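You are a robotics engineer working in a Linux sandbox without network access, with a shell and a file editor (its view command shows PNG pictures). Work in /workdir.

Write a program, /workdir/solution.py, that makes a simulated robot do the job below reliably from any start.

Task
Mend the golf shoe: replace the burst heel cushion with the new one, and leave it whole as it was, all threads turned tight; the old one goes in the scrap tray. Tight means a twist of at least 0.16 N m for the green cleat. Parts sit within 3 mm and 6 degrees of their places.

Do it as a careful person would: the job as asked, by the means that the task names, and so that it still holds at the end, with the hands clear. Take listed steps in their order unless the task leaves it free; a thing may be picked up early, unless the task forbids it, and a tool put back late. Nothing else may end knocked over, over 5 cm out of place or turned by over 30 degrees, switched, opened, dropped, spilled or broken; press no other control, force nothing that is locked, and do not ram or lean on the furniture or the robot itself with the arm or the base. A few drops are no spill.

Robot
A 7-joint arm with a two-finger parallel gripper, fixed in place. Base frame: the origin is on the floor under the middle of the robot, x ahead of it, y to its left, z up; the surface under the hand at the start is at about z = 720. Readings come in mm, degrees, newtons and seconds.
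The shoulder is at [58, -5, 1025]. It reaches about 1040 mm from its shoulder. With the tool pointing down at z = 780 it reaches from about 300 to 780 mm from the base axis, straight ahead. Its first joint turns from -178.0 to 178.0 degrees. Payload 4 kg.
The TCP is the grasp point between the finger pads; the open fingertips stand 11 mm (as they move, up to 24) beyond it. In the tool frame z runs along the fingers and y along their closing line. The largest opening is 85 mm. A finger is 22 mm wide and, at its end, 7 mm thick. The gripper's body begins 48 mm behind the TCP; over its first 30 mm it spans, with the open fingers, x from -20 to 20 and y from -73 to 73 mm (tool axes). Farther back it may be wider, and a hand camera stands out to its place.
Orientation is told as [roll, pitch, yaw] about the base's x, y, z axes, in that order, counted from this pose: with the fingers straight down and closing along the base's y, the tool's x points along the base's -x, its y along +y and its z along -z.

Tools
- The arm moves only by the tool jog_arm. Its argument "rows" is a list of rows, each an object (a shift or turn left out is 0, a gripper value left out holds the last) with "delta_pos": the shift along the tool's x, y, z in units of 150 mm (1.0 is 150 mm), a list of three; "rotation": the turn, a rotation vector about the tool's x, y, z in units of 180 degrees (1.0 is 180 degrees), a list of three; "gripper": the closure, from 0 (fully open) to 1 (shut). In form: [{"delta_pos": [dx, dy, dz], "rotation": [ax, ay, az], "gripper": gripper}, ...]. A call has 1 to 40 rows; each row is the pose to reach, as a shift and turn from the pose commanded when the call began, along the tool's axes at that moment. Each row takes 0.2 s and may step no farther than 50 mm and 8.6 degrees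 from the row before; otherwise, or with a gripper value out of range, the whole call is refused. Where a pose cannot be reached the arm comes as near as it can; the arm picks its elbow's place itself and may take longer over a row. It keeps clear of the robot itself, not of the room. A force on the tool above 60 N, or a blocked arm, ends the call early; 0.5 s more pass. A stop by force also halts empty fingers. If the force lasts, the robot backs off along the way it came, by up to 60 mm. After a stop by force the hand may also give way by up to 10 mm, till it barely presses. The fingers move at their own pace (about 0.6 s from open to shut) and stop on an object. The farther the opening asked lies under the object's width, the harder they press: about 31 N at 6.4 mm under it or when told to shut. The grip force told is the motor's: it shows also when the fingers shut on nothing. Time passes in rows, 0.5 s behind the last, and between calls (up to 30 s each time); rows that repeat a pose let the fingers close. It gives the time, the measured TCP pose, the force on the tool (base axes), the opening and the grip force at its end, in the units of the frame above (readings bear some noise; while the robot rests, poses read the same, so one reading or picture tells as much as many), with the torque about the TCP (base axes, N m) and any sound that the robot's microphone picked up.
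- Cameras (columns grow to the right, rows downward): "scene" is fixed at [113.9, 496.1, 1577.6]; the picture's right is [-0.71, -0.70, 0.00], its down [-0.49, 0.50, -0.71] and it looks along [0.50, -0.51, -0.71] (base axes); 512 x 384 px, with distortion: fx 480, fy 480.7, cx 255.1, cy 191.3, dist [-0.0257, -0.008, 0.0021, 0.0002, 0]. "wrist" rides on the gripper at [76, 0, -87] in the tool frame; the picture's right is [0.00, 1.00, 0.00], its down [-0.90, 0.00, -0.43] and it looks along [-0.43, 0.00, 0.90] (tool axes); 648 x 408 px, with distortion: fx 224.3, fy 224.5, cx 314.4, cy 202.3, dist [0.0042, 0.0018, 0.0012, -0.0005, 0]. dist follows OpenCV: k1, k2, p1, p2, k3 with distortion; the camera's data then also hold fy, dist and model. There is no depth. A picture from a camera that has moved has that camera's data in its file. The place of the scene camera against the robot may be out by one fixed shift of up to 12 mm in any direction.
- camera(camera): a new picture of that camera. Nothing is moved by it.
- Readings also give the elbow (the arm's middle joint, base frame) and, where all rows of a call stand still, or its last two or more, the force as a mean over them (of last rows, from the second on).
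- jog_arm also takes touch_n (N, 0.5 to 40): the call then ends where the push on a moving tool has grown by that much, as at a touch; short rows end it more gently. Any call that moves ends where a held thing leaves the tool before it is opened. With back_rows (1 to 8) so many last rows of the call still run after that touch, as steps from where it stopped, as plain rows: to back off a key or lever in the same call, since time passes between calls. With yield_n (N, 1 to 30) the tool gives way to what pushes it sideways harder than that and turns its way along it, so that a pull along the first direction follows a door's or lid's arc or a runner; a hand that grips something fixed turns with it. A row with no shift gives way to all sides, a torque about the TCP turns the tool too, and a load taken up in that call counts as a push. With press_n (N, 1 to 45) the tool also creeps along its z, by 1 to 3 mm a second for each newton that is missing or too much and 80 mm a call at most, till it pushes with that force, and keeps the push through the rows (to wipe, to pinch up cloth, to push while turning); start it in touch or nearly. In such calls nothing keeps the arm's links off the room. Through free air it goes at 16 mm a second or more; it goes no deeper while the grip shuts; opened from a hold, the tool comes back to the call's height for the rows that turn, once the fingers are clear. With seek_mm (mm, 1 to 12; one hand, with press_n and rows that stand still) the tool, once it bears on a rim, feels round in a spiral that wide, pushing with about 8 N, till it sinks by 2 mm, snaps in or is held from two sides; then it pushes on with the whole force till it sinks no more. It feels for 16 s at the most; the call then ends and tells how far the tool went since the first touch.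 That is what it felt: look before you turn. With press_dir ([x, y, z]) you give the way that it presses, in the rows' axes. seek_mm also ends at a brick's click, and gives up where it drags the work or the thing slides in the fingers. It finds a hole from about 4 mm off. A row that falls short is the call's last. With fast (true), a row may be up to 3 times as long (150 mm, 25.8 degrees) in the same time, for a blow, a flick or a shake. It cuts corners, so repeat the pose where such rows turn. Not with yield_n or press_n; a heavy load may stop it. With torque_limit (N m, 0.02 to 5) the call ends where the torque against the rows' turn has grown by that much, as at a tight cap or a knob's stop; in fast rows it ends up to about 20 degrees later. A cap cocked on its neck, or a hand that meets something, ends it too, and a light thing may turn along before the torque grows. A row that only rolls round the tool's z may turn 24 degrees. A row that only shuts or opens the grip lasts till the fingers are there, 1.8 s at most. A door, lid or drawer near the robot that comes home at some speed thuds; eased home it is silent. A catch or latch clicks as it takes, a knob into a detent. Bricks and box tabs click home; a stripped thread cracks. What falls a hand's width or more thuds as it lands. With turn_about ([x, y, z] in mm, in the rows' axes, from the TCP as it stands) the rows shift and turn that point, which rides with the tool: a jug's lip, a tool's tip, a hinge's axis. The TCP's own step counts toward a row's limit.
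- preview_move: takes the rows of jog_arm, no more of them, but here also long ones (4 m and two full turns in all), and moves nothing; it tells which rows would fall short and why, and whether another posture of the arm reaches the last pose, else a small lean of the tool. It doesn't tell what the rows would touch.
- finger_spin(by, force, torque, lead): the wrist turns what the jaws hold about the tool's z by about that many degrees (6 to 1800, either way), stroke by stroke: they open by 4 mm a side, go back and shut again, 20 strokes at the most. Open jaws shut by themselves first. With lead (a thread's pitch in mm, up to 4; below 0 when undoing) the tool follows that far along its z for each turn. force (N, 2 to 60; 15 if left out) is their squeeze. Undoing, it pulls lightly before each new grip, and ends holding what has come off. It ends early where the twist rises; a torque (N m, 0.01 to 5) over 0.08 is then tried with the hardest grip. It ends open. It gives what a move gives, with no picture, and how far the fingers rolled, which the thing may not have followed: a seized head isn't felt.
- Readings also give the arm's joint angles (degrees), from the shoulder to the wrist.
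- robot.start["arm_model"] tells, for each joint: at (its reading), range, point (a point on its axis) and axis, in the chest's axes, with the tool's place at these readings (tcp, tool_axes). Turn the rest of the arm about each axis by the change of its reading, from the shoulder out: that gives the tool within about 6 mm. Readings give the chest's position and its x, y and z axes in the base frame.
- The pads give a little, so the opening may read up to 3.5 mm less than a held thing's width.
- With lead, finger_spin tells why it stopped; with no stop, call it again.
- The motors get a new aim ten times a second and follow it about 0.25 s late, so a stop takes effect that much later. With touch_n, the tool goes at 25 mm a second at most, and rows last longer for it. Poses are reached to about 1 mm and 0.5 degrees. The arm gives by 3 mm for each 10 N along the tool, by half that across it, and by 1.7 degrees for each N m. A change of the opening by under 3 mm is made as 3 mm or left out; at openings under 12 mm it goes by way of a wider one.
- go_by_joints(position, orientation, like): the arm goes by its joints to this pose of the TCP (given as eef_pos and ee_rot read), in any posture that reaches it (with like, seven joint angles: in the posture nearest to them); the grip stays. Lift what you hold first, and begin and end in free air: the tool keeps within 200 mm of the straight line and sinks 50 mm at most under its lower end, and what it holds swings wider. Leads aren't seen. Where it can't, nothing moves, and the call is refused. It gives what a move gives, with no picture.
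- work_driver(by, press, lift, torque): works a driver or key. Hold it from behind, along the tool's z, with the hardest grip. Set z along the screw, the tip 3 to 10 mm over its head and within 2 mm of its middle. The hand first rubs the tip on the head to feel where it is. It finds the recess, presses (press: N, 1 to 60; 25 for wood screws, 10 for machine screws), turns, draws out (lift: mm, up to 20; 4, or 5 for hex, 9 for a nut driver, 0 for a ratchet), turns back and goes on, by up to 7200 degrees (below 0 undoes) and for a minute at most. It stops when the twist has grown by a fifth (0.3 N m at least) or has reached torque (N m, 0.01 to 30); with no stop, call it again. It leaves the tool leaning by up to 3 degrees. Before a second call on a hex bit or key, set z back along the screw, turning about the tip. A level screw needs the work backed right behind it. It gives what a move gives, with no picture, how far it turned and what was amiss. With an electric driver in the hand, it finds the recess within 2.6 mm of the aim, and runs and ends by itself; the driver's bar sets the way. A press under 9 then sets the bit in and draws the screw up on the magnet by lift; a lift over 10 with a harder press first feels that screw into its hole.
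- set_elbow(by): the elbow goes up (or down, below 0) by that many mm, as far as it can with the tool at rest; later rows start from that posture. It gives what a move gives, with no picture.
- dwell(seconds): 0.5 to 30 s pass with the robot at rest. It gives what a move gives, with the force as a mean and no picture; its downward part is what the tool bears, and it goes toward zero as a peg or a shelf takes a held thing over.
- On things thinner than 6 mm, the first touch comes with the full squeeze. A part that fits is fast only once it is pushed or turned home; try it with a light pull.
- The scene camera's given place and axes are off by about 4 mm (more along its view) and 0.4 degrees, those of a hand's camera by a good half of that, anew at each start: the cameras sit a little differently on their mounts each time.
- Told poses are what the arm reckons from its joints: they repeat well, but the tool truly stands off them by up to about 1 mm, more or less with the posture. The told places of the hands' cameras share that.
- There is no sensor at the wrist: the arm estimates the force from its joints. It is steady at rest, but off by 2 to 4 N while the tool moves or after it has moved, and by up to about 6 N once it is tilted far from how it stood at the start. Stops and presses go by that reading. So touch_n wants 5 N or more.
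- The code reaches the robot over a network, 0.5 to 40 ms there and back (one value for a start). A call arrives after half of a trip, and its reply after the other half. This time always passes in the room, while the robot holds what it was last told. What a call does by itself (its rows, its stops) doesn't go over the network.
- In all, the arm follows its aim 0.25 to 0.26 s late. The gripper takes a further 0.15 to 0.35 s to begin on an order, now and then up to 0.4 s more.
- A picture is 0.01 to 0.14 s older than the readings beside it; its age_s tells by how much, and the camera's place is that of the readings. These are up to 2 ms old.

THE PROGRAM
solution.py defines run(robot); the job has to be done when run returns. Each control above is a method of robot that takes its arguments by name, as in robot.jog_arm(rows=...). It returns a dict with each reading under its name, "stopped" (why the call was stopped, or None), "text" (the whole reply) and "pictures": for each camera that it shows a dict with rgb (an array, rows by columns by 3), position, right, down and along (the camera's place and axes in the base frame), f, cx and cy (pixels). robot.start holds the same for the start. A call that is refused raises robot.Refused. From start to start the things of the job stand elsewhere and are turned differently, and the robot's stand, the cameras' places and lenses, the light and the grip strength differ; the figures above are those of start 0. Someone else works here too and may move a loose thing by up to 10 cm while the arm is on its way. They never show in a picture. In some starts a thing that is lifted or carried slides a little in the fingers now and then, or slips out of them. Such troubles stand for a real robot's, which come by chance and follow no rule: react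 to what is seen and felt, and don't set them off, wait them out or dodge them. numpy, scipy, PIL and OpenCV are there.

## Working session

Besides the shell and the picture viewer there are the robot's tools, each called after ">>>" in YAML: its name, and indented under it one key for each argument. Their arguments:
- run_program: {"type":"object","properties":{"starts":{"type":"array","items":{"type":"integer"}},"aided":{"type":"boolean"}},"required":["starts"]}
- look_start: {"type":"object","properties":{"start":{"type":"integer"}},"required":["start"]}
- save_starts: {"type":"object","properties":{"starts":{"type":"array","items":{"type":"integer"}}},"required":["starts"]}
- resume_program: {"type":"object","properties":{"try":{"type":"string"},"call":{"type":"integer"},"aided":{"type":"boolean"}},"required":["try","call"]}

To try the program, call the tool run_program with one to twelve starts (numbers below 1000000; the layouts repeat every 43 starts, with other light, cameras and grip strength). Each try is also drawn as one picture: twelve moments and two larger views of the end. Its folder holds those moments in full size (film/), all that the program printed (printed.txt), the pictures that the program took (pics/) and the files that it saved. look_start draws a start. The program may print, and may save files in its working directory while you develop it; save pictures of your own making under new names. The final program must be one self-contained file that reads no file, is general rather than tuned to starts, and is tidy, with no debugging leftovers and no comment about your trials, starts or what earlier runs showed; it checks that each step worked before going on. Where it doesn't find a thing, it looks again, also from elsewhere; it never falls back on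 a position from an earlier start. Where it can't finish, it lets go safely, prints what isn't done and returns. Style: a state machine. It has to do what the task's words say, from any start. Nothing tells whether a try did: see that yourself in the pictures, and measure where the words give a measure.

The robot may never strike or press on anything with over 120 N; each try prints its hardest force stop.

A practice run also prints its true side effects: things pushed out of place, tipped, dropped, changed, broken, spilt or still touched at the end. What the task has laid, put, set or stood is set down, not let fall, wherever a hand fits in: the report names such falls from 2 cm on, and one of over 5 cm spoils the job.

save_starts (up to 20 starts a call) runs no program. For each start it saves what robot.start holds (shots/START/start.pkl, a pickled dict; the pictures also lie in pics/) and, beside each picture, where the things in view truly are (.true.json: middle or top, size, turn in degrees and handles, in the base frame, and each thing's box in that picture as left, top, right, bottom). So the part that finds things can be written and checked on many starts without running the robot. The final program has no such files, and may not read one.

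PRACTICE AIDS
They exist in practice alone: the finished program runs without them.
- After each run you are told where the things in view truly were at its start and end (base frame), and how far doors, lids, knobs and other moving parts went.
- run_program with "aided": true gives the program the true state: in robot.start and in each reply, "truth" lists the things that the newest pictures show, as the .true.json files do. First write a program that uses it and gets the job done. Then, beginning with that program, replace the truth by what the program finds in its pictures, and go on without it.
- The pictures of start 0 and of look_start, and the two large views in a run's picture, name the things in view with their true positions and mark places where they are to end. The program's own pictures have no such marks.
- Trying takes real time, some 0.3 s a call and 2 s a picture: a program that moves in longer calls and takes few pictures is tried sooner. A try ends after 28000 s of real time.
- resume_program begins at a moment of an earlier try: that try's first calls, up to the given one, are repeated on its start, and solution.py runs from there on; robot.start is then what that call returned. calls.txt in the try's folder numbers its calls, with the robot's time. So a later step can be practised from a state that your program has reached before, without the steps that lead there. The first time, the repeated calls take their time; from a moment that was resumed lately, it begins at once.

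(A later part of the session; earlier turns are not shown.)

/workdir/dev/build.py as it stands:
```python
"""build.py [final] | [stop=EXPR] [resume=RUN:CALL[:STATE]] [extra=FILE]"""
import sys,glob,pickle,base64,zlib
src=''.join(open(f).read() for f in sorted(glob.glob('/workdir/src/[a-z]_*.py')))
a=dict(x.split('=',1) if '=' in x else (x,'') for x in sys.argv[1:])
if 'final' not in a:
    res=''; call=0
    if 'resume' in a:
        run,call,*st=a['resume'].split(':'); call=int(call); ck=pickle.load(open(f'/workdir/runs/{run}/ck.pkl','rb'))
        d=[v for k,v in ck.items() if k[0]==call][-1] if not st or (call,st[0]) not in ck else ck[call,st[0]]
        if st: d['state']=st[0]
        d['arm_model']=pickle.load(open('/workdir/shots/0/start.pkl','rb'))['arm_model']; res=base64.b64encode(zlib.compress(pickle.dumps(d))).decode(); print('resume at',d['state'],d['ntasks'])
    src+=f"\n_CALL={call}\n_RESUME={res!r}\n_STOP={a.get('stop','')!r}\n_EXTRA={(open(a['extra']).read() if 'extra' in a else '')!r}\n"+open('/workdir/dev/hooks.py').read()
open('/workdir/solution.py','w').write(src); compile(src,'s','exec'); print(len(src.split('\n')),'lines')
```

>>> run_program:
  starts: [28,3,6,7,11,12]
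  aided: true

```text
start 28: the program ran to its end; ended at 174 s after 58 calls; force stops 0; side effects: none; picture: runs/032_start28/film.png
truly, at the start (base frame, mm): new cushion middle [653.0, -9.0, 738.0], turned -178.0 degrees; orange heel wedge middle [634.0, 216.0, 868.0], turned -90.0 degrees; grey shank plate middle [634.0, 194.0, 881.0], turned -90.0 degrees; black heel tread middle [634.0, 216.0, 882.0], turned -90.0 degrees; green cleat middle [612.0, 100.0, 882.0], turned -90.0 degrees; green cleat middle [650.0, 100.0, 882.0], turned -90.0 degrees; green cleat middle [631.0, 58.0, 882.0], turned -90.0 degrees; green cleat middle [633.0, 246.0, 892.0], turned -90.0 degrees; green cleat middle [633.0, 184.0, 892.0], turned -90.0 degrees; scrap tray top [658.0, 450.0, 734.0], turned -90.0 degrees
truly, at the end (base frame, mm): new cushion middle [653.0, -9.0, 738.0], turned -178.0 degrees; orange heel wedge middle [634.0, 216.0, 868.0], turned -90.0 degrees; grey shank plate middle [634.0, 194.0, 881.0], turned -90.0 degrees; black heel tread middle [634.0, 216.0, 882.0], turned -90.0 degrees; green cleat middle [612.0, 100.0, 882.0], turned -90.0 degrees; green cleat middle [650.0, 100.0, 882.0], turned -90.0 degrees; green cleat middle [631.0, 58.0, 882.0], turned -90.0 degrees; green cleat middle [503.0, 265.0, 736.0], turned 40.0 degrees; green cleat middle [633.0, 184.0, 892.0], turned -90.0 degrees; golf shoe board middle [598.0, 150.0, 725.0], turned -90.0 degrees; golf shoe middle [633.0, 151.0, 813.0], turned -90.0 degrees; scrap tray middle [658.0, 450.0, 742.0], turned -90.0 degrees
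find_shoe | uns LIFTDROP recover loc app par | real 401

start 3: the program ran to its end; ended at 174 s after 63 calls; force stops 0; side effects: none; picture: runs/032_start3/film.png
truly, at the start (base frame, mm): new cushion middle [669.0, -320.0, 738.0], turned 36.0 degrees; orange heel wedge middle [634.0, -84.0, 868.0], turned -90.0 degrees; grey shank plate middle [634.0, -106.0, 881.0], turned -90.0 degrees; black heel tread middle [634.0, -84.0, 882.0], turned -90.0 degrees; green cleat middle [612.0, -200.0, 882.0], turned -90.0 degrees; green cleat middle [650.0, -200.0, 882.0], turned -90.0 degrees; green cleat middle [631.0, -242.0, 882.0], turned -90.0 degrees; green cleat middle [633.0, -54.0, 892.0], turned -90.0 degrees; green cleat middle [633.0, -116.0, 892.0], turned -90.0 degrees; scrap tray top [658.0, 150.0, 734.0], turned -90.0 degrees
truly, at the end (base frame, mm): new cushion middle [669.0, -320.0, 738.0], turned 36.0 degrees; orange heel wedge middle [634.0, -85.0, 868.0], turned -90.0 degrees; grey shank plate middle [634.0, -106.0, 881.0], turned -90.0 degrees; black heel tread middle [634.0, -85.0, 882.0], turned -90.0 degrees; green cleat middle [612.0, -200.0, 882.0], turned -90.0 degrees; green cleat middle [650.0, -200.0, 882.0], turned -90.0 degrees; green cleat middle [631.0, -242.0, 882.0], turned -90.0 degrees; green cleat middle [504.0, -35.0, 736.0], turned -6.0 degrees; green cleat middle [633.0, -116.0, 892.0], turned -90.0 degrees; scrap tray top [658.0, 150.0, 734.0], turned -90.0 degrees; golf shoe board middle [598.0, -150.0, 725.0], turned -90.0 degrees; golf shoe middle [633.0, -149.0, 813.0], turned -90.0 degrees; scrap tray middle [658.0, 150.0, 742.0], turned -90.0 degrees
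find_shoe | uns LIFTDROP recover loc app app par | real 392

start 6: the program ran to its end; ended at 221 s after 98 calls; force stops 0; side effects: none; picture: runs/032_start6/film.png
truly, at the start (base frame, mm): new cushion middle [628.0, -244.0, 738.0], turned -29.0 degrees; orange heel wedge middle [684.0, 16.0, 868.0], turned -90.0 degrees; grey shank plate middle [684.0, -6.0, 881.0], turned -90.0 degrees; black heel tread middle [684.0, 16.0, 882.0], turned -90.0 degrees; green cleat middle [662.0, -100.0, 882.0], turned -90.0 degrees; green cleat middle [700.0, -100.0, 882.0], turned -90.0 degrees; green cleat middle [681.0, -142.0, 882.0], turned -90.0 degrees; green cleat middle [683.0, 46.0, 892.0], turned -90.0 degrees; green cleat middle [683.0, -16.0, 892.0], turned -90.0 degrees; scrap tray top [708.0, 250.0, 734.0], turned -90.0 degrees
truly, at the end (base frame, mm): new cushion middle [628.0, -244.0, 738.0], turned -29.0 degrees; orange heel wedge middle [683.0, 16.0, 868.0], turned -90.0 degrees; grey shank plate middle [684.0, -6.0, 881.0], turned -90.0 degrees; black heel tread middle [683.0, 16.0, 882.0], turned -90.0 degrees; green cleat middle [662.0, -100.0, 882.0], turned -90.0 degrees; green cleat middle [700.0, -100.0, 882.0], turned -90.0 degrees; green cleat middle [681.0, -142.0, 882.0], turned -90.0 degrees; green cleat middle [554.0, 67.0, 736.0], turned -46.0 degrees; green cleat middle [683.0, -16.0, 892.0], turned -90.0 degrees; scrap tray top [708.0, 250.0, 734.0], turned -90.0 degrees; golf shoe board middle [648.0, -50.0, 725.0], turned -90.0 degrees; golf shoe middle [683.0, -49.0, 813.0], turned -90.0 degrees; scrap tray middle [708.0, 250.0, 742.0], turned -90.0 degrees
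find_shoe | TIGHTPULL loc app loc app uns par | real 505

start 7: the program ran to its end; ended at 835 s after 354 calls; force stops 0; side effects: none; picture: runs/032_start7/film.png
truly, at the start (base frame, mm): new cushion middle [664.0, -17.0, 738.0], turned -145.0 degrees; orange heel wedge middle [634.0, 216.0, 868.0], turned -90.0 degrees; grey shank plate middle [634.0, 194.0, 881.0], turned -90.0 degrees; black heel tread middle [634.0, 216.0, 882.0], turned -90.0 degrees; green cleat middle [612.0, 100.0, 882.0], turned -90.0 degrees; green cleat middle [650.0, 100.0, 882.0], turned -90.0 degrees; green cleat middle [631.0, 58.0, 882.0], turned -90.0 degrees; green cleat middle [633.0, 246.0, 892.0], turned -90.0 degrees; green cleat middle [633.0, 184.0, 892.0], turned -90.0 degrees; scrap tray top [658.0, 450.0, 734.0], turned -90.0 degrees; golf shoe middle [633.0, 151.0, 813.0], turned -90.0 degrees
truly, at the end (base frame, mm): orange heel wedge middle [634.0, 216.0, 868.0], turned -90.0 degrees; grey shank plate middle [634.0, 194.0, 881.0], turned -90.0 degrees; black heel tread middle [634.0, 216.0, 882.0], turned -90.0 degrees; green cleat middle [612.0, 100.0, 882.0], turned -90.0 degrees; green cleat middle [650.0, 100.0, 882.0], turned -90.0 degrees; green cleat middle [631.0, 58.0, 882.0], turned -90.0 degrees; green cleat middle [633.0, 246.0, 892.0], turned -90.0 degrees; green cleat middle [633.0, 184.0, 892.0], turned -85.0 degrees; burst heel cushion middle [662.0, 453.0, 742.0], turned 0.0 degrees; scrap tray top [658.0, 450.0, 734.0], turned -90.0 degrees; golf shoe middle [633.0, 151.0, 813.0], turned -90.0 degrees; golf shoe board middle [598.0, 150.0, 725.0], turned -90.0 degrees; scrap tray middle [658.0, 450.0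, 742.0], turned -90.0 degrees; leaflet middle [889.0, -143.0, 853.0], turned -90.0 degrees
The shoe is mended, and the burst cushion lies in the scrap tray.
find_shoe | uns par | uns par | loc app par check_bare | app scrap check_scrap | loc app app par app ins | app ins | app ins INSDROP recover loc app par app ins scr | app ins scr | scr | scr | check_scrap | inspect | real 2056

start 11: the program ran to its end; ended at 1098 s after 540 calls; force stops 0; side effects: none; picture: runs/032_start11/film.png
truly, at the start (base frame, mm): new cushion middle [660.0, -296.0, 738.0], turned 150.0 degrees; orange heel wedge middle [684.0, -34.0, 868.0], turned -90.0 degrees; grey shank plate middle [684.0, -56.0, 881.0], turned -90.0 degrees; black heel tread middle [684.0, -34.0, 882.0], turned -90.0 degrees; green cleat middle [662.0, -150.0, 882.0], turned -90.0 degrees; green cleat middle [700.0, -150.0, 882.0], turned -90.0 degrees; green cleat middle [681.0, -192.0, 882.0], turned -90.0 degrees; green cleat middle [683.0, -4.0, 892.0], turned -90.0 degrees; green cleat middle [683.0, -66.0, 892.0], turned -90.0 degrees; scrap tray top [708.0, 200.0, 734.0], turned -90.0 degrees; golf shoe middle [683.0, -99.0, 813.0], turned -90.0 degrees; golf shoe board middle [648.0, -100.0, 725.0], turned -90.0 degrees
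truly, at the end (base frame, mm): orange heel wedge middle [684.0, -34.0, 868.0], turned -90.0 degrees; grey shank plate middle [685.0, -57.0, 881.0], turned -90.0 degrees; black heel tread middle [685.0, -35.0, 882.0], turned -90.0 degrees; green cleat middle [662.0, -150.0, 882.0], turned -90.0 degrees; green cleat middle [700.0, -150.0, 882.0], turned -90.0 degrees; green cleat middle [681.0, -192.0, 882.0], turned -90.0 degrees; green cleat middle [683.0, -4.0, 892.0], turned -84.0 degrees; green cleat middle [683.0, -66.0, 892.0], turned -132.0 degrees; burst heel cushion middle [708.0, 200.0, 742.0], turned -90.0 degrees; scrap tray top [708.0, 200.0, 734.0], turned -90.0 degrees; golf shoe middle [683.0, -99.0, 813.0], turned -90.0 degrees; golf shoe board middle [648.0, -100.0, 725.0], turned -90.0 degrees; scrap tray middle [708.0, 200.0, 742.0], turned -90.0 degrees; leaflet middle [937.0, -390.0, 853.0], turned -90.0 degrees
The shoe is mended, and the burst cushion lies in the scrap tray.
find_shoe | uns par | uns par | loc app par check_bare | app scrap check_scrap | loc app ins | app recover loc split loc app par app | loc app drag loc app drag loc app back_off loc app par app | loc app | app ins | app ins | app ins | app ins INSDROP recover loc app par app ins scr | app ins scr | scr | scr | check_scrap | inspect | real 2267

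start 12: the program ran to its end; ended at 175 s after 60 calls; force stops 0; side effects: none; picture: runs/032_start12/film.png
truly, at the start (base frame, mm): new cushion middle [582.0, -325.0, 738.0], turned 177.0 degrees; orange heel wedge middle [634.0, -84.0, 868.0], turned -90.0 degrees; grey shank plate middle [634.0, -106.0, 881.0], turned -90.0 degrees; black heel tread middle [634.0, -84.0, 882.0], turned -90.0 degrees; green cleat middle [612.0, -200.0, 882.0], turned -90.0 degrees; green cleat middle [650.0, -200.0, 882.0], turned -90.0 degrees; green cleat middle [631.0, -242.0, 882.0], turned -90.0 degrees; green cleat middle [633.0, -54.0, 892.0], turned -90.0 degrees; green cleat middle [633.0, -116.0, 892.0], turned -90.0 degrees; scrap tray top [658.0, 150.0, 734.0], turned -90.0 degrees; golf shoe middle [633.0, -149.0, 813.0], turned -90.0 degrees
truly, at the end (base frame, mm): new cushion middle [582.0, -325.0, 738.0], turned 177.0 degrees; orange heel wedge middle [634.0, -84.0, 868.0], turned -90.0 degrees; grey shank plate middle [634.0, -106.0, 881.0], turned -90.0 degrees; black heel tread middle [634.0, -84.0, 882.0], turned -90.0 degrees; green cleat middle [612.0, -200.0, 882.0], turned -90.0 degrees; green cleat middle [650.0, -200.0, 882.0], turned -90.0 degrees; green cleat middle [631.0, -242.0, 882.0], turned -90.0 degrees; green cleat middle [503.0, -37.0, 736.0], turned -6.0 degrees; green cleat middle [633.0, -116.0, 892.0], turned -90.0 degrees; scrap tray top [658.0, 150.0, 734.0], turned -90.0 degrees; golf shoe board middle [598.0, -150.0, 725.0], turned -90.0 degrees; golf shoe middle [633.0, -149.0, 813.0], turned -90.0 degrees; scrap tray middle [658.0, 150.0, 742.0], turned -90.0 degrees
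find_shoe | uns LIFTDROP recover loc app par | real 397
```

```bash
cd /workdir && grep -n -A8 "== lift" runs/032_start6/log.txt | cut -c1-220 | head -14; grep -n -B6 -A3 "== back_off" runs/032_start11/log.txt | cut -c1-300; grep -E "fin 0" runs/032_start7/log.txt | cut -c1-260
```

```text
80:== lift the rear heel cleat (call 40, real 96)
81-41 55s jog 9 {'touch_n': 15} [682.5  46.4 912.6] [ 0.3  0.1 95.5] F [-1.4  1.4  0.2] w 23.2 40.7 q37 22 -79 stopped in row 4: TOUCH
82-42 56s jog 1 {'touch_n': 15} [682.5  46.3 912.6] [ 0.  -0.1 95.9] F [-3.1  2.4  0.1] w 23.2 40.8 q37 22 -79 
83-43 57s jog 1  [682.5  46.3 912.7] [ 0.  -0.1 95.9] F [0.5 0.5 0. ] w 35.9 0.0 q37 22 -79 
84-44 58s jog 3  [683.2  45.2 957.7] [-0.6  0.  95.9] F [ 0.4  1.  -0.5] w 35.9 0.0 q37 22 -80 
85-== locate the rear heel cleat (call 44, real 112)
86-        T new cushion [ 258.7  -55.2 -122.1] -29.0 0
87-        T orange heel wedge [-1.2 -0.   7.8] -90.0 0
88-        T grey shank plate [20.8  0.9 20.8] -90.0 0
--
169:== lift the rear heel cleat (call 90, real 476)
170-91 212s jog 9 {'touch_n': 15} [682.5  46.6 964.5] [-0.2 -0.6  0. ] F [-0.4  0.7 -0.1] w 22.7 40.8 q37 -36 162 
171-== deliver the rear heel cleat (call 91, real 481)
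172-== park the rear heel cleat (call 91, real 481)
504-247 picture
505-      spot r25 n2 U [ -42.21 -112.51 -119.22   -0.      0.    170.03] sup 0.63 seen 0.85
506-      spot r25 n2 A [ -43.59 -112.45 -121.78   -5.07   20.9   168.72] sup 0.92 seen 0.86
507-      tell_face False [ -43.56 -112.46 -121.88   -5.07   20.86  168.71]
508-== grasp the shank plate (call 247, real 1159)
509-248 531s jog 7 {'touch_n': 20} [571.3 -55.5 807.9] [ -10.7    5.6 -101.9] F [ 1.5 -0.8 -1. ] w 23.5 0.0 q37 -15 83 stopped in row 6: TOUCH
510:== back_off the shank plate (call 248, real 1163)
511-249 533s jog 5  [572.2 -55.2 965.5] [ -11.     5.6 -102. ] F [ 1.8 -0.4  0.7] w 23.5 0.0 q37 -16 82 
512-250 537s jog 20  [651.4 -75.6 964.4] [ -2.7   1.6 137.7] F [-1.2 -0.4  0.3] w 85.2 0.0 q37 14 -28 
513-251 539s jog 8  [684.1 -83.9 964. ] [ 0.1  0.2 89.4] F [ 1.6 -0.2 -0.5] w 85.2 0.1 q37 24 -74 
29 105s fin 0 {'by': -1800, 'lead': -1.25, 'torque': 0.6} [633.2 246.  914.4] [-0.2 -0.1 19.1] F [-2.7  1.6  1.5] w 34.8 0.1 q37 -36 160  fingers rolled: -830.0 strokes: 5
30 140s fin 0 {'by': -1800, 'lead': -1.25, 'torque': 0.6} [632.5 246.1 920.3] [ 0.  -0.1 19.3] F [-0.1  1.6  0.8] w 22.8 35.5 q37 -37 161 it has come off its thread and is still held fingers rolled: -360.0 strokes: 3
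47 246s fin 0 {'by': -1800, 'lead': -1.25, 'torque': 0.6} [632.6 183.9 915.7] [-0.4 -0.4 19. ] F [-1.9  1.3  2.6] w 34.8 0.0 q37 -41 162  fingers rolled: -1010.0 strokes: 6
48 264s fin 0 {'by': -1800, 'lead': -1.25, 'torque': 0.6} [633.2 183.4 921.5] [-0.3 -0.2 18.9] F [-2.8  2.9  1.9] w 22.8 35.7 q37 -41 163 it has come off its thread and is still held fingers rolled: -180.0 strokes: 2
276 612s fin 0 {'by': 900, 'lead': 1.25, 'torque': 0.28} [633.  184.1 911.3] [ 0.  -0.7 90.1] F [-0.2  3.6  0.9] w 34.8 0.0 q37 22 -97  fingers rolled: 900.0 strokes: 6
278 639s fin 0 {'by': 900, 'lead': 1.25, 'torque': 0.28} [633.3 183.3 914. ] [  0.   -0.1 123.7] F [-1.8  0.3  1.5] w 34.8 0.0 q37 14 -68 the twist at the wrist rose to the torque asked for fingers rolled: 190.0 strokes: 3
311 745s fin 0 {'by': 900, 'lead': 1.25, 'torque': 0.28} [633.1 246.1 910.9] [ 0.2 -0.7 89.7] F [-3.1  2.4  1.9] w 34.8 0.0 q37 19 -104  fingers rolled: 900.0 strokes: 6
313 772s fin 0 {'by': 900, 'lead': 1.25, 'torque': 0.28} [633.2 245.9 913.7] [  0.3   0.3 119.9] F [-0.8  1.8  1.9] w 34.8 0.0 q37 13 -78 the twist at the wrist rose to the torque asked for fingers rolled: 202.0 strokes: 3
327 797s fin 0 {'by': 900, 'lead': 1.25, 'torque': 0.28} [633.1 184.1 913.8] [-0.1 -0.1 87.9] F [-1.3  2.4  3.9] w 35.2 0.1 q37 20 -101 the twist at the wrist rose to the torque asked for fingers rolled: 1.0 strokes: 2
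341 822s fin 0 {'by': 900, 'lead': 1.25, 'torque': 0.28} [633.  245.6 914.4] [-0.1  0.2 89. ] F [-2.3  3.2  1.1] w 36.0 0.0 q37 19 -106 the twist at the wrist rose to the torque asked for fingers rolled: 0.0 strokes: 2
```

View /workdir/runs/032_start11/film.png

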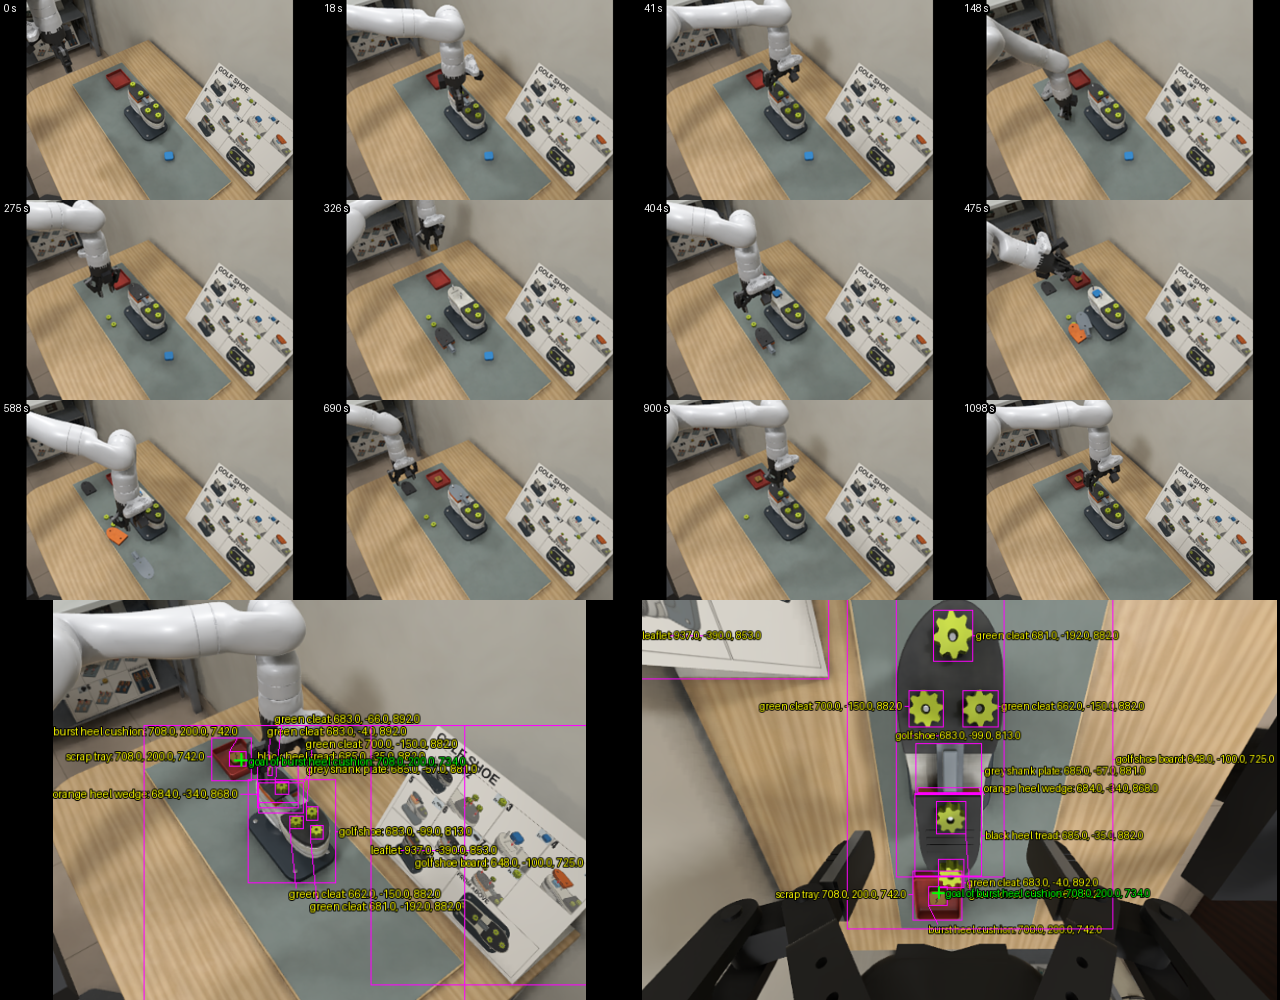

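```bash
cd /workdir && cp -r src bak/src_033 && python3 dev/build.py final && cp solution.py bak/final_033.py && awk 'length>120' solution.py; python3 /tmp/u.py; grep -nE "open\(|pickle|truth|import os|print\(" solution.py; grep -nE "#" solution.py | grep -v "# -----" | cut -c1-170
```

```text
1691 lines
unused arg is_red b
1346:        print(f"Stopped: {trouble}.")
1354:            print(f"Not done: {action} {thing.name}.")
1432:        print("The shoe is mended, and the burst cushion lies in the scrap tray.")
1468:            print("The burst cushion fell into the tray and could not be laid there anew.")
412:    colour: Callable            # the test that its top passes
413:    period: float               # it looks the same after this turn
415:    span: tuple                 # it fills a capsule: (from x, to x, radius)
416:    width: float = 0.0          # the opening read while it is held
417:    opening: float = 70.0       # the opening to approach it with
419:    tips: float = 3.0           # the fingertips' height over its underside
420:    turns: tuple = (180, 0)     # the hand's yaws against it that can hold it
421:    play: tuple = (3, 1, 2, 0.7, 4, 3)      # how far it may shift and turn in the fingers
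422:    rest: float = 0.0           # how far over its place it comes to rest when it is put on
423:    doubt: float = 2.0          # by how much its height may be misjudged in pictures
424:    proof: float = 0.55         # the share of its outline that has to lie on edges for a match
425:    held: Outline = None        # its outline in the hand, where that differs
426:    edgewise: float = 0.0       # its height on edge, if it can stand so
457:# The plate is held by the rib on its tongue; its x points away from there, so that the camera sees it.
471:# How a thing may lie: on a known level, upright on any level, or also aslant.
560:NEAREST = 245.0             # the wrist keeps this far from the shoulder, so that the elbow is never fully bent
724:WORKTOP = 720.0             # about where the table is; the true heights are measured
725:TRAVEL = 105.0              # the TCP's height over the heel seat on its way about
726:CRAMPED = 160.0             # the awkwardness from which a pose of the hand is ruled out
727:HOVER = 45.0                # the hand's height over its grip while it measures a thing
728:OVERTURN = -50              # the hand's lean when it takes a thing to turn it over
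736:    home: np.ndarray = None     # its place in the shoe's frame
737:    parking: float = 0.0        # where along the shoe it is best set aside
738:    back: Kind = None           # what it is like when upside down, where that differs
739:    pose: np.ndarray = None     # where it was last seen or set down
741:    threaded: bool = False      # it has to be unscrewed before it can be lifted
807:        self.shoe = None            # the shoe's pose
808:        self.landmarks = None       # the edges of the shoe that stay in sight all along
809:        self.board_view = None      # the latest picture from above the shoe
810:        self.misses = []            # the grips that have come to nothing
811:        self.bumps = []             # the places on the board where something unseen lies in the way
1035:        self.held = None            # the thing between the fingers
1036:        self.in_hand = None         # its pose in the tool's frame
1037:        self.sure_grip = False      # it was taken from lying flat on the board, so that pose can be trusted
1297:TIGHT = 0.28                # N m, safely over the 0.16 that is asked
1298:TRIES = 20                  # passes through any one state for one task
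1500:            thing.upside_down = not thing.upside_down       # so that its other side is looked for next
1678:        self.thing.upside_down = True       # its two faces look alike, but only one takes the thread
```

>>> run_program:
  starts: [890,892,894,895,897,898,899,900,901,902,903,905]

```text
start 890: the program ran to its end; ended at 764 s after 305 calls; force stops 0; side effects: none; picture: runs/033_start890/film.png
truly, at the start (base frame, mm): new cushion middle [607.0, -263.0, 738.0], turned 78.0 degrees; orange heel wedge middle [684.0, -34.0, 868.0], turned -90.0 degrees; grey shank plate middle [684.0, -56.0, 881.0], turned -90.0 degrees; black heel tread middle [684.0, -34.0, 882.0], turned -90.0 degrees; green cleat middle [662.0, -150.0, 882.0], turned -90.0 degrees; green cleat middle [700.0, -150.0, 882.0], turned -90.0 degrees; green cleat middle [681.0, -192.0, 882.0], turned -90.0 degrees; green cleat middle [683.0, -4.0, 892.0], turned -90.0 degrees; green cleat middle [683.0, -66.0, 892.0], turned -90.0 degrees; scrap tray top [708.0, 200.0, 734.0], turned -90.0 degrees
truly, at the end (base frame, mm): orange heel wedge middle [684.0, -35.0, 868.0], turned -90.0 degrees; grey shank plate middle [684.0, -57.0, 881.0], turned -90.0 degrees; black heel tread middle [684.0, -35.0, 882.0], turned -90.0 degrees; green cleat middle [662.0, -150.0, 882.0], turned -90.0 degrees; green cleat middle [700.0, -150.0, 882.0], turned -90.0 degrees; green cleat middle [681.0, -192.0, 882.0], turned -90.0 degrees; green cleat middle [683.0, -4.0, 892.0], turned -93.0 degrees; green cleat middle [683.0, -66.0, 892.0], turned -129.0 degrees; burst heel cushion middle [708.0, 201.0, 742.0], turned -90.0 degrees; scrap tray top [708.0,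 200.0, 734.0], turned -90.0 degrees; golf shoe middle [683.0, -99.0, 813.0], turned -90.0 degrees; golf shoe board middle [648.0, -100.0, 725.0], turned -90.0 degrees; scrap tray middle [708.0, 200.0, 742.0], turned -90.0 degrees; leaflet middle [924.0, -345.0, 853.0], turned -93.0 degrees
The shoe is mended, and the burst cushion lies in the scrap tray.

start 892: the program ran to its end; ended at 783 s after 301 calls; force stops 0; side effects: none; picture: runs/033_start892/film.png
truly, at the start (base frame, mm): new cushion middle [617.0, -234.0, 738.0], turned 144.0 degrees; orange heel wedge middle [634.0, 16.0, 868.0], turned -90.0 degrees; grey shank plate middle [634.0, -6.0, 881.0], turned -90.0 degrees; black heel tread middle [634.0, 16.0, 882.0], turned -90.0 degrees; green cleat middle [612.0, -100.0, 882.0], turned -90.0 degrees; green cleat middle [650.0, -100.0, 882.0], turned -90.0 degrees; green cleat middle [631.0, -142.0, 882.0], turned -90.0 degrees; green cleat middle [633.0, 46.0, 892.0], turned -90.0 degrees; green cleat middle [633.0, -16.0, 892.0], turned -90.0 degrees; scrap tray top [658.0, 250.0, 734.0], turned -90.0 degrees
truly, at the end (base frame, mm): orange heel wedge middle [634.0, 15.0, 868.0], turned -90.0 degrees; grey shank plate middle [634.0, -6.0, 881.0], turned -90.0 degrees; black heel tread middle [634.0, 15.0, 882.0], turned -90.0 degrees; green cleat middle [612.0, -100.0, 882.0], turned -90.0 degrees; green cleat middle [650.0, -100.0, 882.0], turned -90.0 degrees; green cleat middle [631.0, -142.0, 882.0], turned -90.0 degrees; green cleat middle [633.0, 46.0, 892.0], turned -76.0 degrees; green cleat middle [633.0, -16.0, 892.0], turned -80.0 degrees; burst heel cushion middle [658.0, 251.0, 742.0],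 turned -90.0 degrees; scrap tray top [658.0, 250.0, 734.0], turned -90.0 degrees; golf shoe middle [633.0, -49.0, 813.0], turned -90.0 degrees; golf shoe board middle [598.0, -50.0, 725.0], turned -90.0 degrees; scrap tray middle [658.0, 250.0, 742.0], turned -90.0 degrees; leaflet middle [878.0, -305.0, 853.0], turned -90.0 degrees
The shoe is mended, and the burst cushion lies in the scrap tray.

start 894: the program ran to its end; ended at 752 s after 291 calls; force stops 0; side effects: none; picture: runs/033_start894/film.png
truly, at the start (base frame, mm): new cushion middle [619.0, -284.0, 738.0], turned 26.0 degrees; orange heel wedge middle [634.0, -34.0, 868.0], turned -90.0 degrees; grey shank plate middle [634.0, -56.0, 881.0], turned -90.0 degrees; black heel tread middle [634.0, -34.0, 882.0], turned -90.0 degrees; green cleat middle [612.0, -150.0, 882.0], turned -90.0 degrees; green cleat middle [650.0, -150.0, 882.0], turned -90.0 degrees; green cleat middle [631.0, -192.0, 882.0], turned -90.0 degrees; green cleat middle [633.0, -4.0, 892.0], turned -90.0 degrees; green cleat middle [633.0, -66.0, 892.0], turned -90.0 degrees; scrap tray top [658.0, 200.0, 734.0], turned -90.0 degrees
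truly, at the end (base frame, mm): orange heel wedge middle [634.0, -35.0, 868.0], turned -90.0 degrees; grey shank plate middle [634.0, -57.0, 881.0], turned -90.0 degrees; black heel tread middle [634.0, -35.0, 882.0], turned -90.0 degrees; green cleat middle [612.0, -150.0, 882.0], turned -90.0 degrees; green cleat middle [650.0, -150.0, 882.0], turned -90.0 degrees; green cleat middle [631.0, -192.0, 882.0], turned -90.0 degrees; green cleat middle [633.0, -4.0, 892.0], turned -89.0 degrees; green cleat middle [633.0, -66.0, 892.0], turned -128.0 degrees; burst heel cushion middle [658.0, 199.0, 742.0], turned -90.0 degrees; scrap tray top [658.0, 200.0, 734.0], turned -90.0 degrees; golf shoe middle [633.0, -99.0, 813.0], turned -90.0 degrees; golf shoe board middle [598.0, -100.0, 725.0], turned -90.0 degrees; scrap tray middle [658.0, 200.0, 742.0], turned -90.0 degrees; leaflet middle [883.0, -400.0, 853.0], turned -90.0 degrees
The shoe is mended, and the burst cushion lies in the scrap tray.

start 895: the program ran to its end; ended at 770 s after 302 calls; force stops 0; side effects: none; picture: runs/033_start895/film.png
truly, at the start (base frame, mm): new cushion middle [710.0, -316.0, 738.0], turned 117.0 degrees; orange heel wedge middle [684.0, -34.0, 868.0], turned -90.0 degrees; grey shank plate middle [684.0, -56.0, 881.0], turned -90.0 degrees; black heel tread middle [684.0, -34.0, 882.0], turned -90.0 degrees; green cleat middle [662.0, -150.0, 882.0], turned -90.0 degrees; green cleat middle [700.0, -150.0, 882.0], turned -90.0 degrees; green cleat middle [681.0, -192.0, 882.0], turned -90.0 degrees; green cleat middle [683.0, -4.0, 892.0], turned -90.0 degrees; green cleat middle [683.0, -66.0, 892.0], turned -90.0 degrees; scrap tray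 top [708.0, 200.0, 734.0], turned -90.0 degrees
truly, at the end (base frame, mm): orange heel wedge middle [685.0, -35.0, 868.0], turned -90.0 degrees; grey shank plate middle [685.0, -57.0, 881.0], turned -90.0 degrees; black heel tread middle [685.0, -35.0, 882.0], turned -90.0 degrees; green cleat middle [662.0, -150.0, 882.0], turned -90.0 degrees; green cleat middle [700.0, -150.0, 882.0], turned -90.0 degrees; green cleat middle [681.0, -192.0, 882.0], turned -90.0 degrees; green cleat middle [683.0, -4.0, 892.0], turned -85.0 degrees; green cleat middle [683.0, -66.0, 892.0], turned -129.0 degrees; burst heel cushion middle [707.0, 200.0, 742.0], turned -89.0 degrees; scrap tray top [708.0, 200.0, 734.0], turned -90.0 degrees; golf shoe middle [683.0, -99.0, 813.0], turned -90.0 degrees; golf shoe board middle [648.0, -100.0, 725.0], turned -90.0 degrees; scrap tray middle [708.0, 200.0, 742.0], turned -90.0 degrees; leaflet middle [932.0, -351.0, 853.0], turned -88.0 degrees
The shoe is mended, and the burst cushion lies in the scrap tray.

start 897: the program ran to its end; ended at 794 s after 319 calls; force stops 0; side effects: none; picture: runs/033_start897/film.png
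truly, at the start (base frame, mm): new cushion middle [659.0, -116.0, 738.0], turned 62.0 degrees; orange heel wedge middle [634.0, 116.0, 868.0], turned -90.0 degrees; grey shank plate middle [634.0, 94.0, 881.0], turned -90.0 degrees; black heel tread middle [634.0, 116.0, 882.0], turned -90.0 degrees; green cleat middle [612.0, 0.0, 882.0], turned -90.0 degrees; green cleat middle [650.0, 0.0, 882.0], turned -90.0 degrees; green cleat middle [631.0, -42.0, 882.0], turned -90.0 degrees; green cleat middle [633.0, 146.0, 892.0], turned -90.0 degrees; green cleat middle [633.0, 84.0, 892.0], turned -90.0 degrees; scrap tray top [658.0, 350.0, 734.0], turned -90.0 degrees; golf shoe middle [633.0, 51.0, 813.0], turned -90.0 degrees; golf shoe board middle [598.0, 50.0, 725.0], turned -90.0 degrees
truly, at the end (base frame, mm): orange heel wedge middle [635.0, 115.0, 868.0], turned -90.0 degrees; grey shank plate middle [634.0, 93.0, 881.0], turned -90.0 degrees; black heel tread middle [634.0, 115.0, 882.0], turned -90.0 degrees; green cleat middle [612.0, 0.0, 882.0], turned -90.0 degrees; green cleat middle [650.0, 0.0, 882.0], turned -90.0 degrees; green cleat middle [631.0, -42.0, 882.0], turned -90.0 degrees; green cleat middle [633.0, 146.0, 892.0], turned -78.0 degrees; green cleat middle [633.0, 84.0, 892.0], turned -82.0 degrees; burst heel cushion middle [660.0, 351.0, 742.0], turned -91.0 degrees; scrap tray top [658.0, 350.0, 734.0], turned -90.0 degrees; golf shoe middle [633.0, 51.0, 813.0], turned -90.0 degrees; golf shoe board middle [598.0, 50.0, 725.0], turned -90.0 degrees; scrap tray middle [658.0, 350.0, 742.0], turned -90.0 degrees; leaflet middle [863.0, -244.0, 853.0], turned -91.0 degrees
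The shoe is mended, and the burst cushion lies in the scrap tray.

start 898: the program ran to its end; ended at 929 s after 412 calls; force stops 0; side effects: none; picture: runs/033_start898/film.png
truly, at the start (base frame, mm): new cushion middle [667.0, -307.0, 738.0], turned 97.0 degrees; orange heel wedge middle [684.0, -34.0, 868.0], turned -90.0 degrees; grey shank plate middle [684.0, -56.0, 881.0], turned -90.0 degrees; black heel tread middle [684.0, -34.0, 882.0], turned -90.0 degrees; green cleat middle [662.0, -150.0, 882.0], turned -90.0 degrees; green cleat middle [700.0, -150.0, 882.0], turned -90.0 degrees; green cleat middle [681.0, -192.0, 882.0], turned -90.0 degrees; green cleat middle [683.0, -4.0, 892.0], turned -90.0 degrees; green cleat middle [683.0, -66.0, 892.0], turned -90.0 degrees; scrap tray top [708.0, 200.0, 734.0], turned -90.0 degrees; scrap tray middle [708.0, 200.0, 742.0], turned -90.0 degrees
truly, at the end (base frame, mm): orange heel wedge middle [684.0, -36.0, 868.0], turned -90.0 degrees; grey shank plate middle [684.0, -57.0, 881.0], turned -90.0 degrees; black heel tread middle [684.0, -35.0, 882.0], turned -90.0 degrees; green cleat middle [662.0, -150.0, 882.0], turned -90.0 degrees; green cleat middle [700.0, -150.0, 882.0], turned -90.0 degrees; green cleat middle [681.0, -192.0, 882.0], turned -90.0 degrees; green cleat middle [683.0, -4.0, 892.0], turned -77.0 degrees; green cleat middle [683.0, -66.0, 892.0], turned -76.0 degrees; burst heel cushion middle [708.0, 201.0, 742.0], turned -89.0 degrees; scrap tray top [708.0, 200.0, 734.0], turned -90.0 degrees; golf shoe middle [683.0, -99.0, 813.0], turned -90.0 degrees; golf shoe board middle [648.0, -100.0, 725.0], turned -90.0 degrees; scrap tray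 middle [708.0, 200.0, 742.0], turned -90.0 degrees; leaflet middle [918.0, -372.0, 853.0], turned -91.0 degrees
The shoe is mended, and the burst cushion lies in the scrap tray.

start 899: the program ran to its end; ended at 760 s after 312 calls; force stops 0; side effects: none; picture: runs/033_start899/film.png
truly, at the start (base frame, mm): new cushion middle [626.0, -329.0, 738.0], turned 179.0 degrees; orange heel wedge middle [634.0, -84.0, 868.0], turned -90.0 degrees; grey shank plate middle [634.0, -106.0, 881.0], turned -90.0 degrees; black heel tread middle [634.0, -84.0, 882.0], turned -90.0 degrees; green cleat middle [612.0, -200.0, 882.0], turned -90.0 degrees; green cleat middle [650.0, -200.0, 882.0], turned -90.0 degrees; green cleat middle [631.0, -242.0, 882.0], turned -90.0 degrees; green cleat middle [633.0, -54.0, 892.0], turned -90.0 degrees; green cleat middle [633.0, -116.0, 892.0], turned -90.0 degrees; scrap tray top [658.0, 150.0, 734.0], turned -90.0 degrees; golf shoe middle [633.0, -149.0, 813.0], turned -90.0 degrees
truly, at the end (base frame, mm): orange heel wedge middle [634.0, -85.0, 868.0], turned -90.0 degrees; grey shank plate middle [634.0, -106.0, 881.0], turned -90.0 degrees; black heel tread middle [634.0, -85.0, 882.0], turned -90.0 degrees; green cleat middle [612.0, -200.0, 882.0], turned -90.0 degrees; green cleat middle [650.0, -200.0, 882.0], turned -90.0 degrees; green cleat middle [631.0, -242.0, 882.0], turned -90.0 degrees; green cleat middle [633.0, -54.0, 892.0], turned -133.0 degrees; green cleat middle [633.0, -116.0, 892.0], turned -131.0 degrees; burst heel cushion middle [659.0, 151.0, 742.0], turned -90.0 degrees; scrap tray top [658.0, 150.0, 734.0], turned -90.0 degrees; golf shoe middle [633.0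, -149.0, 813.0], turned -90.0 degrees; golf shoe board middle [598.0, -150.0, 725.0], turned -90.0 degrees; scrap tray middle [658.0, 150.0, 742.0], turned -90.0 degrees; leaflet middle [884.0, -422.0, 853.0], turned -89.0 degrees
The shoe is mended, and the burst cushion lies in the scrap tray.

start 900: the program ran to its end; ended at 1023 s after 505 calls; force stops 0; side effects: none; picture: runs/033_start900/film.png
truly, at the start (base frame, mm): new cushion middle [610.0, -274.0, 738.0], turned -15.0 degrees; orange heel wedge middle [684.0, -34.0, 868.0], turned -90.0 degrees; grey shank plate middle [684.0, -56.0, 881.0], turned -90.0 degrees; black heel tread middle [684.0, -34.0, 882.0], turned -90.0 degrees; green cleat middle [662.0, -150.0, 882.0], turned -90.0 degrees; green cleat middle [700.0, -150.0, 882.0], turned -90.0 degrees; green cleat middle [681.0, -192.0, 882.0], turned -90.0 degrees; green cleat middle [683.0, -4.0, 892.0], turned -90.0 degrees; green cleat middle [683.0, -66.0, 892.0], turned -90.0 degrees; scrap tray top [708.0, 200.0, 734.0], turned -90.0 degrees
truly, at the end (base frame, mm): orange heel wedge middle [684.0, -34.0, 868.0], turned -90.0 degrees; grey shank plate middle [685.0, -56.0, 881.0], turned -90.0 degrees; black heel tread middle [684.0, -35.0, 882.0], turned -90.0 degrees; green cleat middle [662.0, -150.0, 882.0], turned -90.0 degrees; green cleat middle [700.0, -150.0, 882.0], turned -90.0 degrees; green cleat middle [681.0, -192.0, 882.0], turned -90.0 degrees; green cleat middle [683.0, -4.0, 892.0], turned -79.0 degrees; green cleat middle [683.0, -66.0, 892.0], turned -118.0 degrees; burst heel cushion middle [708.0, 200.0, 742.0], turned -90.0 degrees; scrap tray top [708.0, 200.0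, 734.0], turned -90.0 degrees; golf shoe middle [683.0, -99.0, 813.0], turned -90.0 degrees; golf shoe board middle [648.0, -100.0, 725.0], turned -90.0 degrees; scrap tray middle [708.0, 200.0, 742.0], turned -90.0 degrees; leaflet middle [926.0, -392.0, 853.0], turned -88.0 degrees
The shoe is mended, and the burst cushion lies in the scrap tray.

start 901: the program ran to its end; ended at 789 s after 316 calls; force stops 0; side effects: none; picture: runs/033_start901/film.png
truly, at the start (base frame, mm): new cushion middle [573.0, -212.0, 738.0], turned 28.0 degrees; orange heel wedge middle [634.0, 16.0, 868.0], turned -90.0 degrees; grey shank plate middle [634.0, -6.0, 881.0], turned -90.0 degrees; black heel tread middle [634.0, 16.0, 882.0], turned -90.0 degrees; green cleat middle [612.0, -100.0, 882.0], turned -90.0 degrees; green cleat middle [650.0, -100.0, 882.0], turned -90.0 degrees; green cleat middle [631.0, -142.0, 882.0], turned -90.0 degrees; green cleat middle [633.0, 46.0, 892.0], turned -90.0 degrees; green cleat middle [633.0, -16.0, 892.0], turned -90.0 degrees; scrap tray top [658.0, 250.0, 734.0], turned -90.0 degrees; golf shoe middle [633.0, -49.0, 813.0], turned -90.0 degrees; golf shoe board middle [598.0, -50.0, 725.0], turned -90.0 degrees
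truly, at the end (base frame, mm): orange heel wedge middle [635.0, 15.0, 868.0], turned -90.0 degrees; grey shank plate middle [635.0, -6.0, 881.0], turned -90.0 degrees; black heel tread middle [635.0, 15.0, 882.0], turned -90.0 degrees; green cleat middle [612.0, -100.0, 882.0], turned -90.0 degrees; green cleat middle [650.0, -100.0, 882.0], turned -90.0 degrees; green cleat middle [631.0, -142.0, 882.0], turned -90.0 degrees; green cleat middle [633.0, 46.0, 892.0], turned -75.0 degrees; green cleat middle [633.0, -16.0, 892.0], turned -80.0 degrees; burst heel cushion middle [658.0, 251.0, 742.0], turned -89.0 degrees; scrap tray top [658.0, 250.0, 734.0], turned -90.0 degrees; golf shoe middle [633.0, -49.0, 813.0], turned -90.0 degrees; golf shoe board middle [598.0, -50.0, 725.0], turned -90.0 degrees; scrap tray middle [658.0, 250.0, 742.0], turned -90.0 degrees; leaflet middle [870.0, -353.0, 853.0], turned -91.0 degrees
The shoe is mended, and the burst cushion lies in the scrap tray.

start 902: the program ran to its end; ended at 1034 s after 418 calls; force stops 0; side effects: none; picture: runs/033_start902/film.png
truly, at the start (base frame, mm): new cushion middle [734.0, -124.0, 738.0], turned 113.0 degrees; orange heel wedge middle [634.0, -84.0, 868.0], turned -90.0 degrees; grey shank plate middle [634.0, -106.0, 881.0], turned -90.0 degrees; black heel tread middle [634.0, -84.0, 882.0], turned -90.0 degrees; green cleat middle [612.0, -200.0, 882.0], turned -90.0 degrees; green cleat middle [650.0, -200.0, 882.0], turned -90.0 degrees; green cleat middle [631.0, -242.0, 882.0], turned -90.0 degrees; green cleat middle [633.0, -54.0, 892.0], turned -90.0 degrees; green cleat middle [633.0, -116.0, 892.0], turned -90.0 degrees; scrap tray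 top [658.0, 150.0, 734.0], turned -90.0 degrees; golf shoe middle [633.0, -149.0, 813.0], turned -90.0 degrees; golf shoe board middle [598.0, -150.0, 725.0], turned -90.0 degrees
truly, at the end (base frame, mm): orange heel wedge middle [634.0, -84.0, 868.0], turned -90.0 degrees; grey shank plate middle [634.0, -106.0, 881.0], turned -90.0 degrees; black heel tread middle [634.0, -84.0, 882.0], turned -90.0 degrees; green cleat middle [612.0, -200.0, 882.0], turned -90.0 degrees; green cleat middle [650.0, -200.0, 882.0], turned -90.0 degrees; green cleat middle [631.0, -242.0, 882.0], turned -90.0 degrees; green cleat middle [633.0, -54.0, 892.0], turned -131.0 degrees; green cleat middle [633.0, -116.0, 892.0], turned -130.0 degrees; burst heel cushion middle [659.0, 151.0, 742.0], turned -90.0 degrees; scrap tray top [658.0, 150.0, 734.0], turned -90.0 degrees; golf shoe middle [633.0, -149.0, 813.0], turned -90.0 degrees; golf shoe board middle [598.0, -150.0, 725.0], turned -90.0 degrees; scrap tray middle [658.0, 150.0, 742.0], turned -90.0 degrees; leaflet middle [869.0, -439.0, 853.0], turned -88.0 degrees
The shoe is mended, and the burst cushion lies in the scrap tray.

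start 903: the program ran to its end; ended at 860 s after 358 calls; force stops 0; side effects: none; picture: runs/033_start903/film.png
truly, at the start (base frame, mm): new cushion middle [642.0, -120.0, 738.0], turned -132.0 degrees; orange heel wedge middle [634.0, 116.0, 868.0], turned -90.0 degrees; grey shank plate middle [634.0, 94.0, 881.0], turned -90.0 degrees; black heel tread middle [634.0, 116.0, 882.0], turned -90.0 degrees; green cleat middle [612.0, 0.0, 882.0], turned -90.0 degrees; green cleat middle [650.0, 0.0, 882.0], turned -90.0 degrees; green cleat middle [631.0, -42.0, 882.0], turned -90.0 degrees; green cleat middle [633.0, 146.0, 892.0], turned -90.0 degrees; green cleat middle [633.0, 84.0, 892.0], turned -90.0 degrees; scrap tray top [658.0, 350.0, 734.0], turned -90.0 degrees; golf shoe middle [633.0, 51.0, 813.0], turned -90.0 degrees; golf shoe board middle [598.0, 50.0, 725.0], turned -90.0 degrees
truly, at the end (base frame, mm): orange heel wedge middle [634.0, 116.0, 868.0], turned -90.0 degrees; grey shank plate middle [634.0, 94.0, 881.0], turned -90.0 degrees; black heel tread middle [634.0, 116.0, 882.0], turned -90.0 degrees; green cleat middle [612.0, 0.0, 882.0], turned -90.0 degrees; green cleat middle [650.0, 0.0, 882.0], turned -90.0 degrees; green cleat middle [631.0, -42.0, 882.0], turned -90.0 degrees; green cleat middle [633.0, 146.0, 892.0], turned -85.0 degrees; green cleat middle [633.0, 84.0, 892.0], turned -79.0 degrees; burst heel cushion middle [658.0, 353.0, 742.0], turned -89.0 degrees; scrap tray top [658.0, 350.0, 734.0], turned -90.0 degrees; golf shoe middle [633.0, 51.0, 813.0], turned -90.0 degrees; golf shoe board middle [598.0, 50.0, 725.0], turned -90.0 degrees; scrap tray middle [658.0, 350.0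, 742.0], turned -90.0 degrees; leaflet middle [871.0, -225.0, 853.0], turned -91.0 degrees
The shoe is mended, and the burst cushion lies in the scrap tray.

start 905: the program ran to its end; ended at 781 s after 304 calls; force stops 0; side effects: none; picture: runs/033_start905/film.png
truly, at the start (base frame, mm): new cushion middle [726.0, -102.0, 738.0], turned -54.0 degrees; orange heel wedge middle [684.0, 166.0, 868.0], turned -90.0 degrees; grey shank plate middle [684.0, 144.0, 881.0], turned -90.0 degrees; black heel tread middle [684.0, 166.0, 882.0], turned -90.0 degrees; green cleat middle [662.0, 50.0, 882.0], turned -90.0 degrees; green cleat middle [700.0, 50.0, 882.0], turned -90.0 degrees; green cleat middle [681.0, 8.0, 882.0], turned -90.0 degrees; green cleat middle [683.0, 196.0, 892.0], turned -90.0 degrees; green cleat middle [683.0, 134.0, 892.0], turned -90.0 degrees; scrap tray top [708.0, 400.0, 734.0], turned -90.0 degrees; golf shoe middle [683.0, 101.0, 813.0], turned -90.0 degrees; golf shoe board middle [648.0, 100.0, 725.0], turned -90.0 degrees
truly, at the end (base frame, mm): orange heel wedge middle [684.0, 165.0, 868.0], turned -90.0 degrees; grey shank plate middle [684.0, 143.0, 881.0], turned -90.0 degrees; black heel tread middle [684.0, 165.0, 882.0], turned -90.0 degrees; green cleat middle [662.0, 50.0, 882.0], turned -90.0 degrees; green cleat middle [700.0, 50.0, 882.0], turned -90.0 degrees; green cleat middle [681.0, 8.0, 882.0], turned -90.0 degrees; green cleat middle [683.0, 196.0, 892.0], turned -90.0 degrees; green cleat middle [683.0, 134.0, 892.0], turned -88.0 degrees; burst heel cushion middle [709.0, 402.0, 742.0], turned 1.0 degrees; scrap tray top [708.0, 400.0, 734.0], turned -90.0 degrees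; golf shoe middle [683.0, 101.0, 813.0], turned -90.0 degrees; golf shoe board middle [648.0, 100.0, 725.0], turned -90.0 degrees; scrap tray middle [708.0, 400.0, 742.0], turned -90.0 degrees; leaflet middle [913.0, -201.0, 853.0], turned -90.0 degrees
The shoe is mended, and the burst cushion lies in the scrap tray.
```

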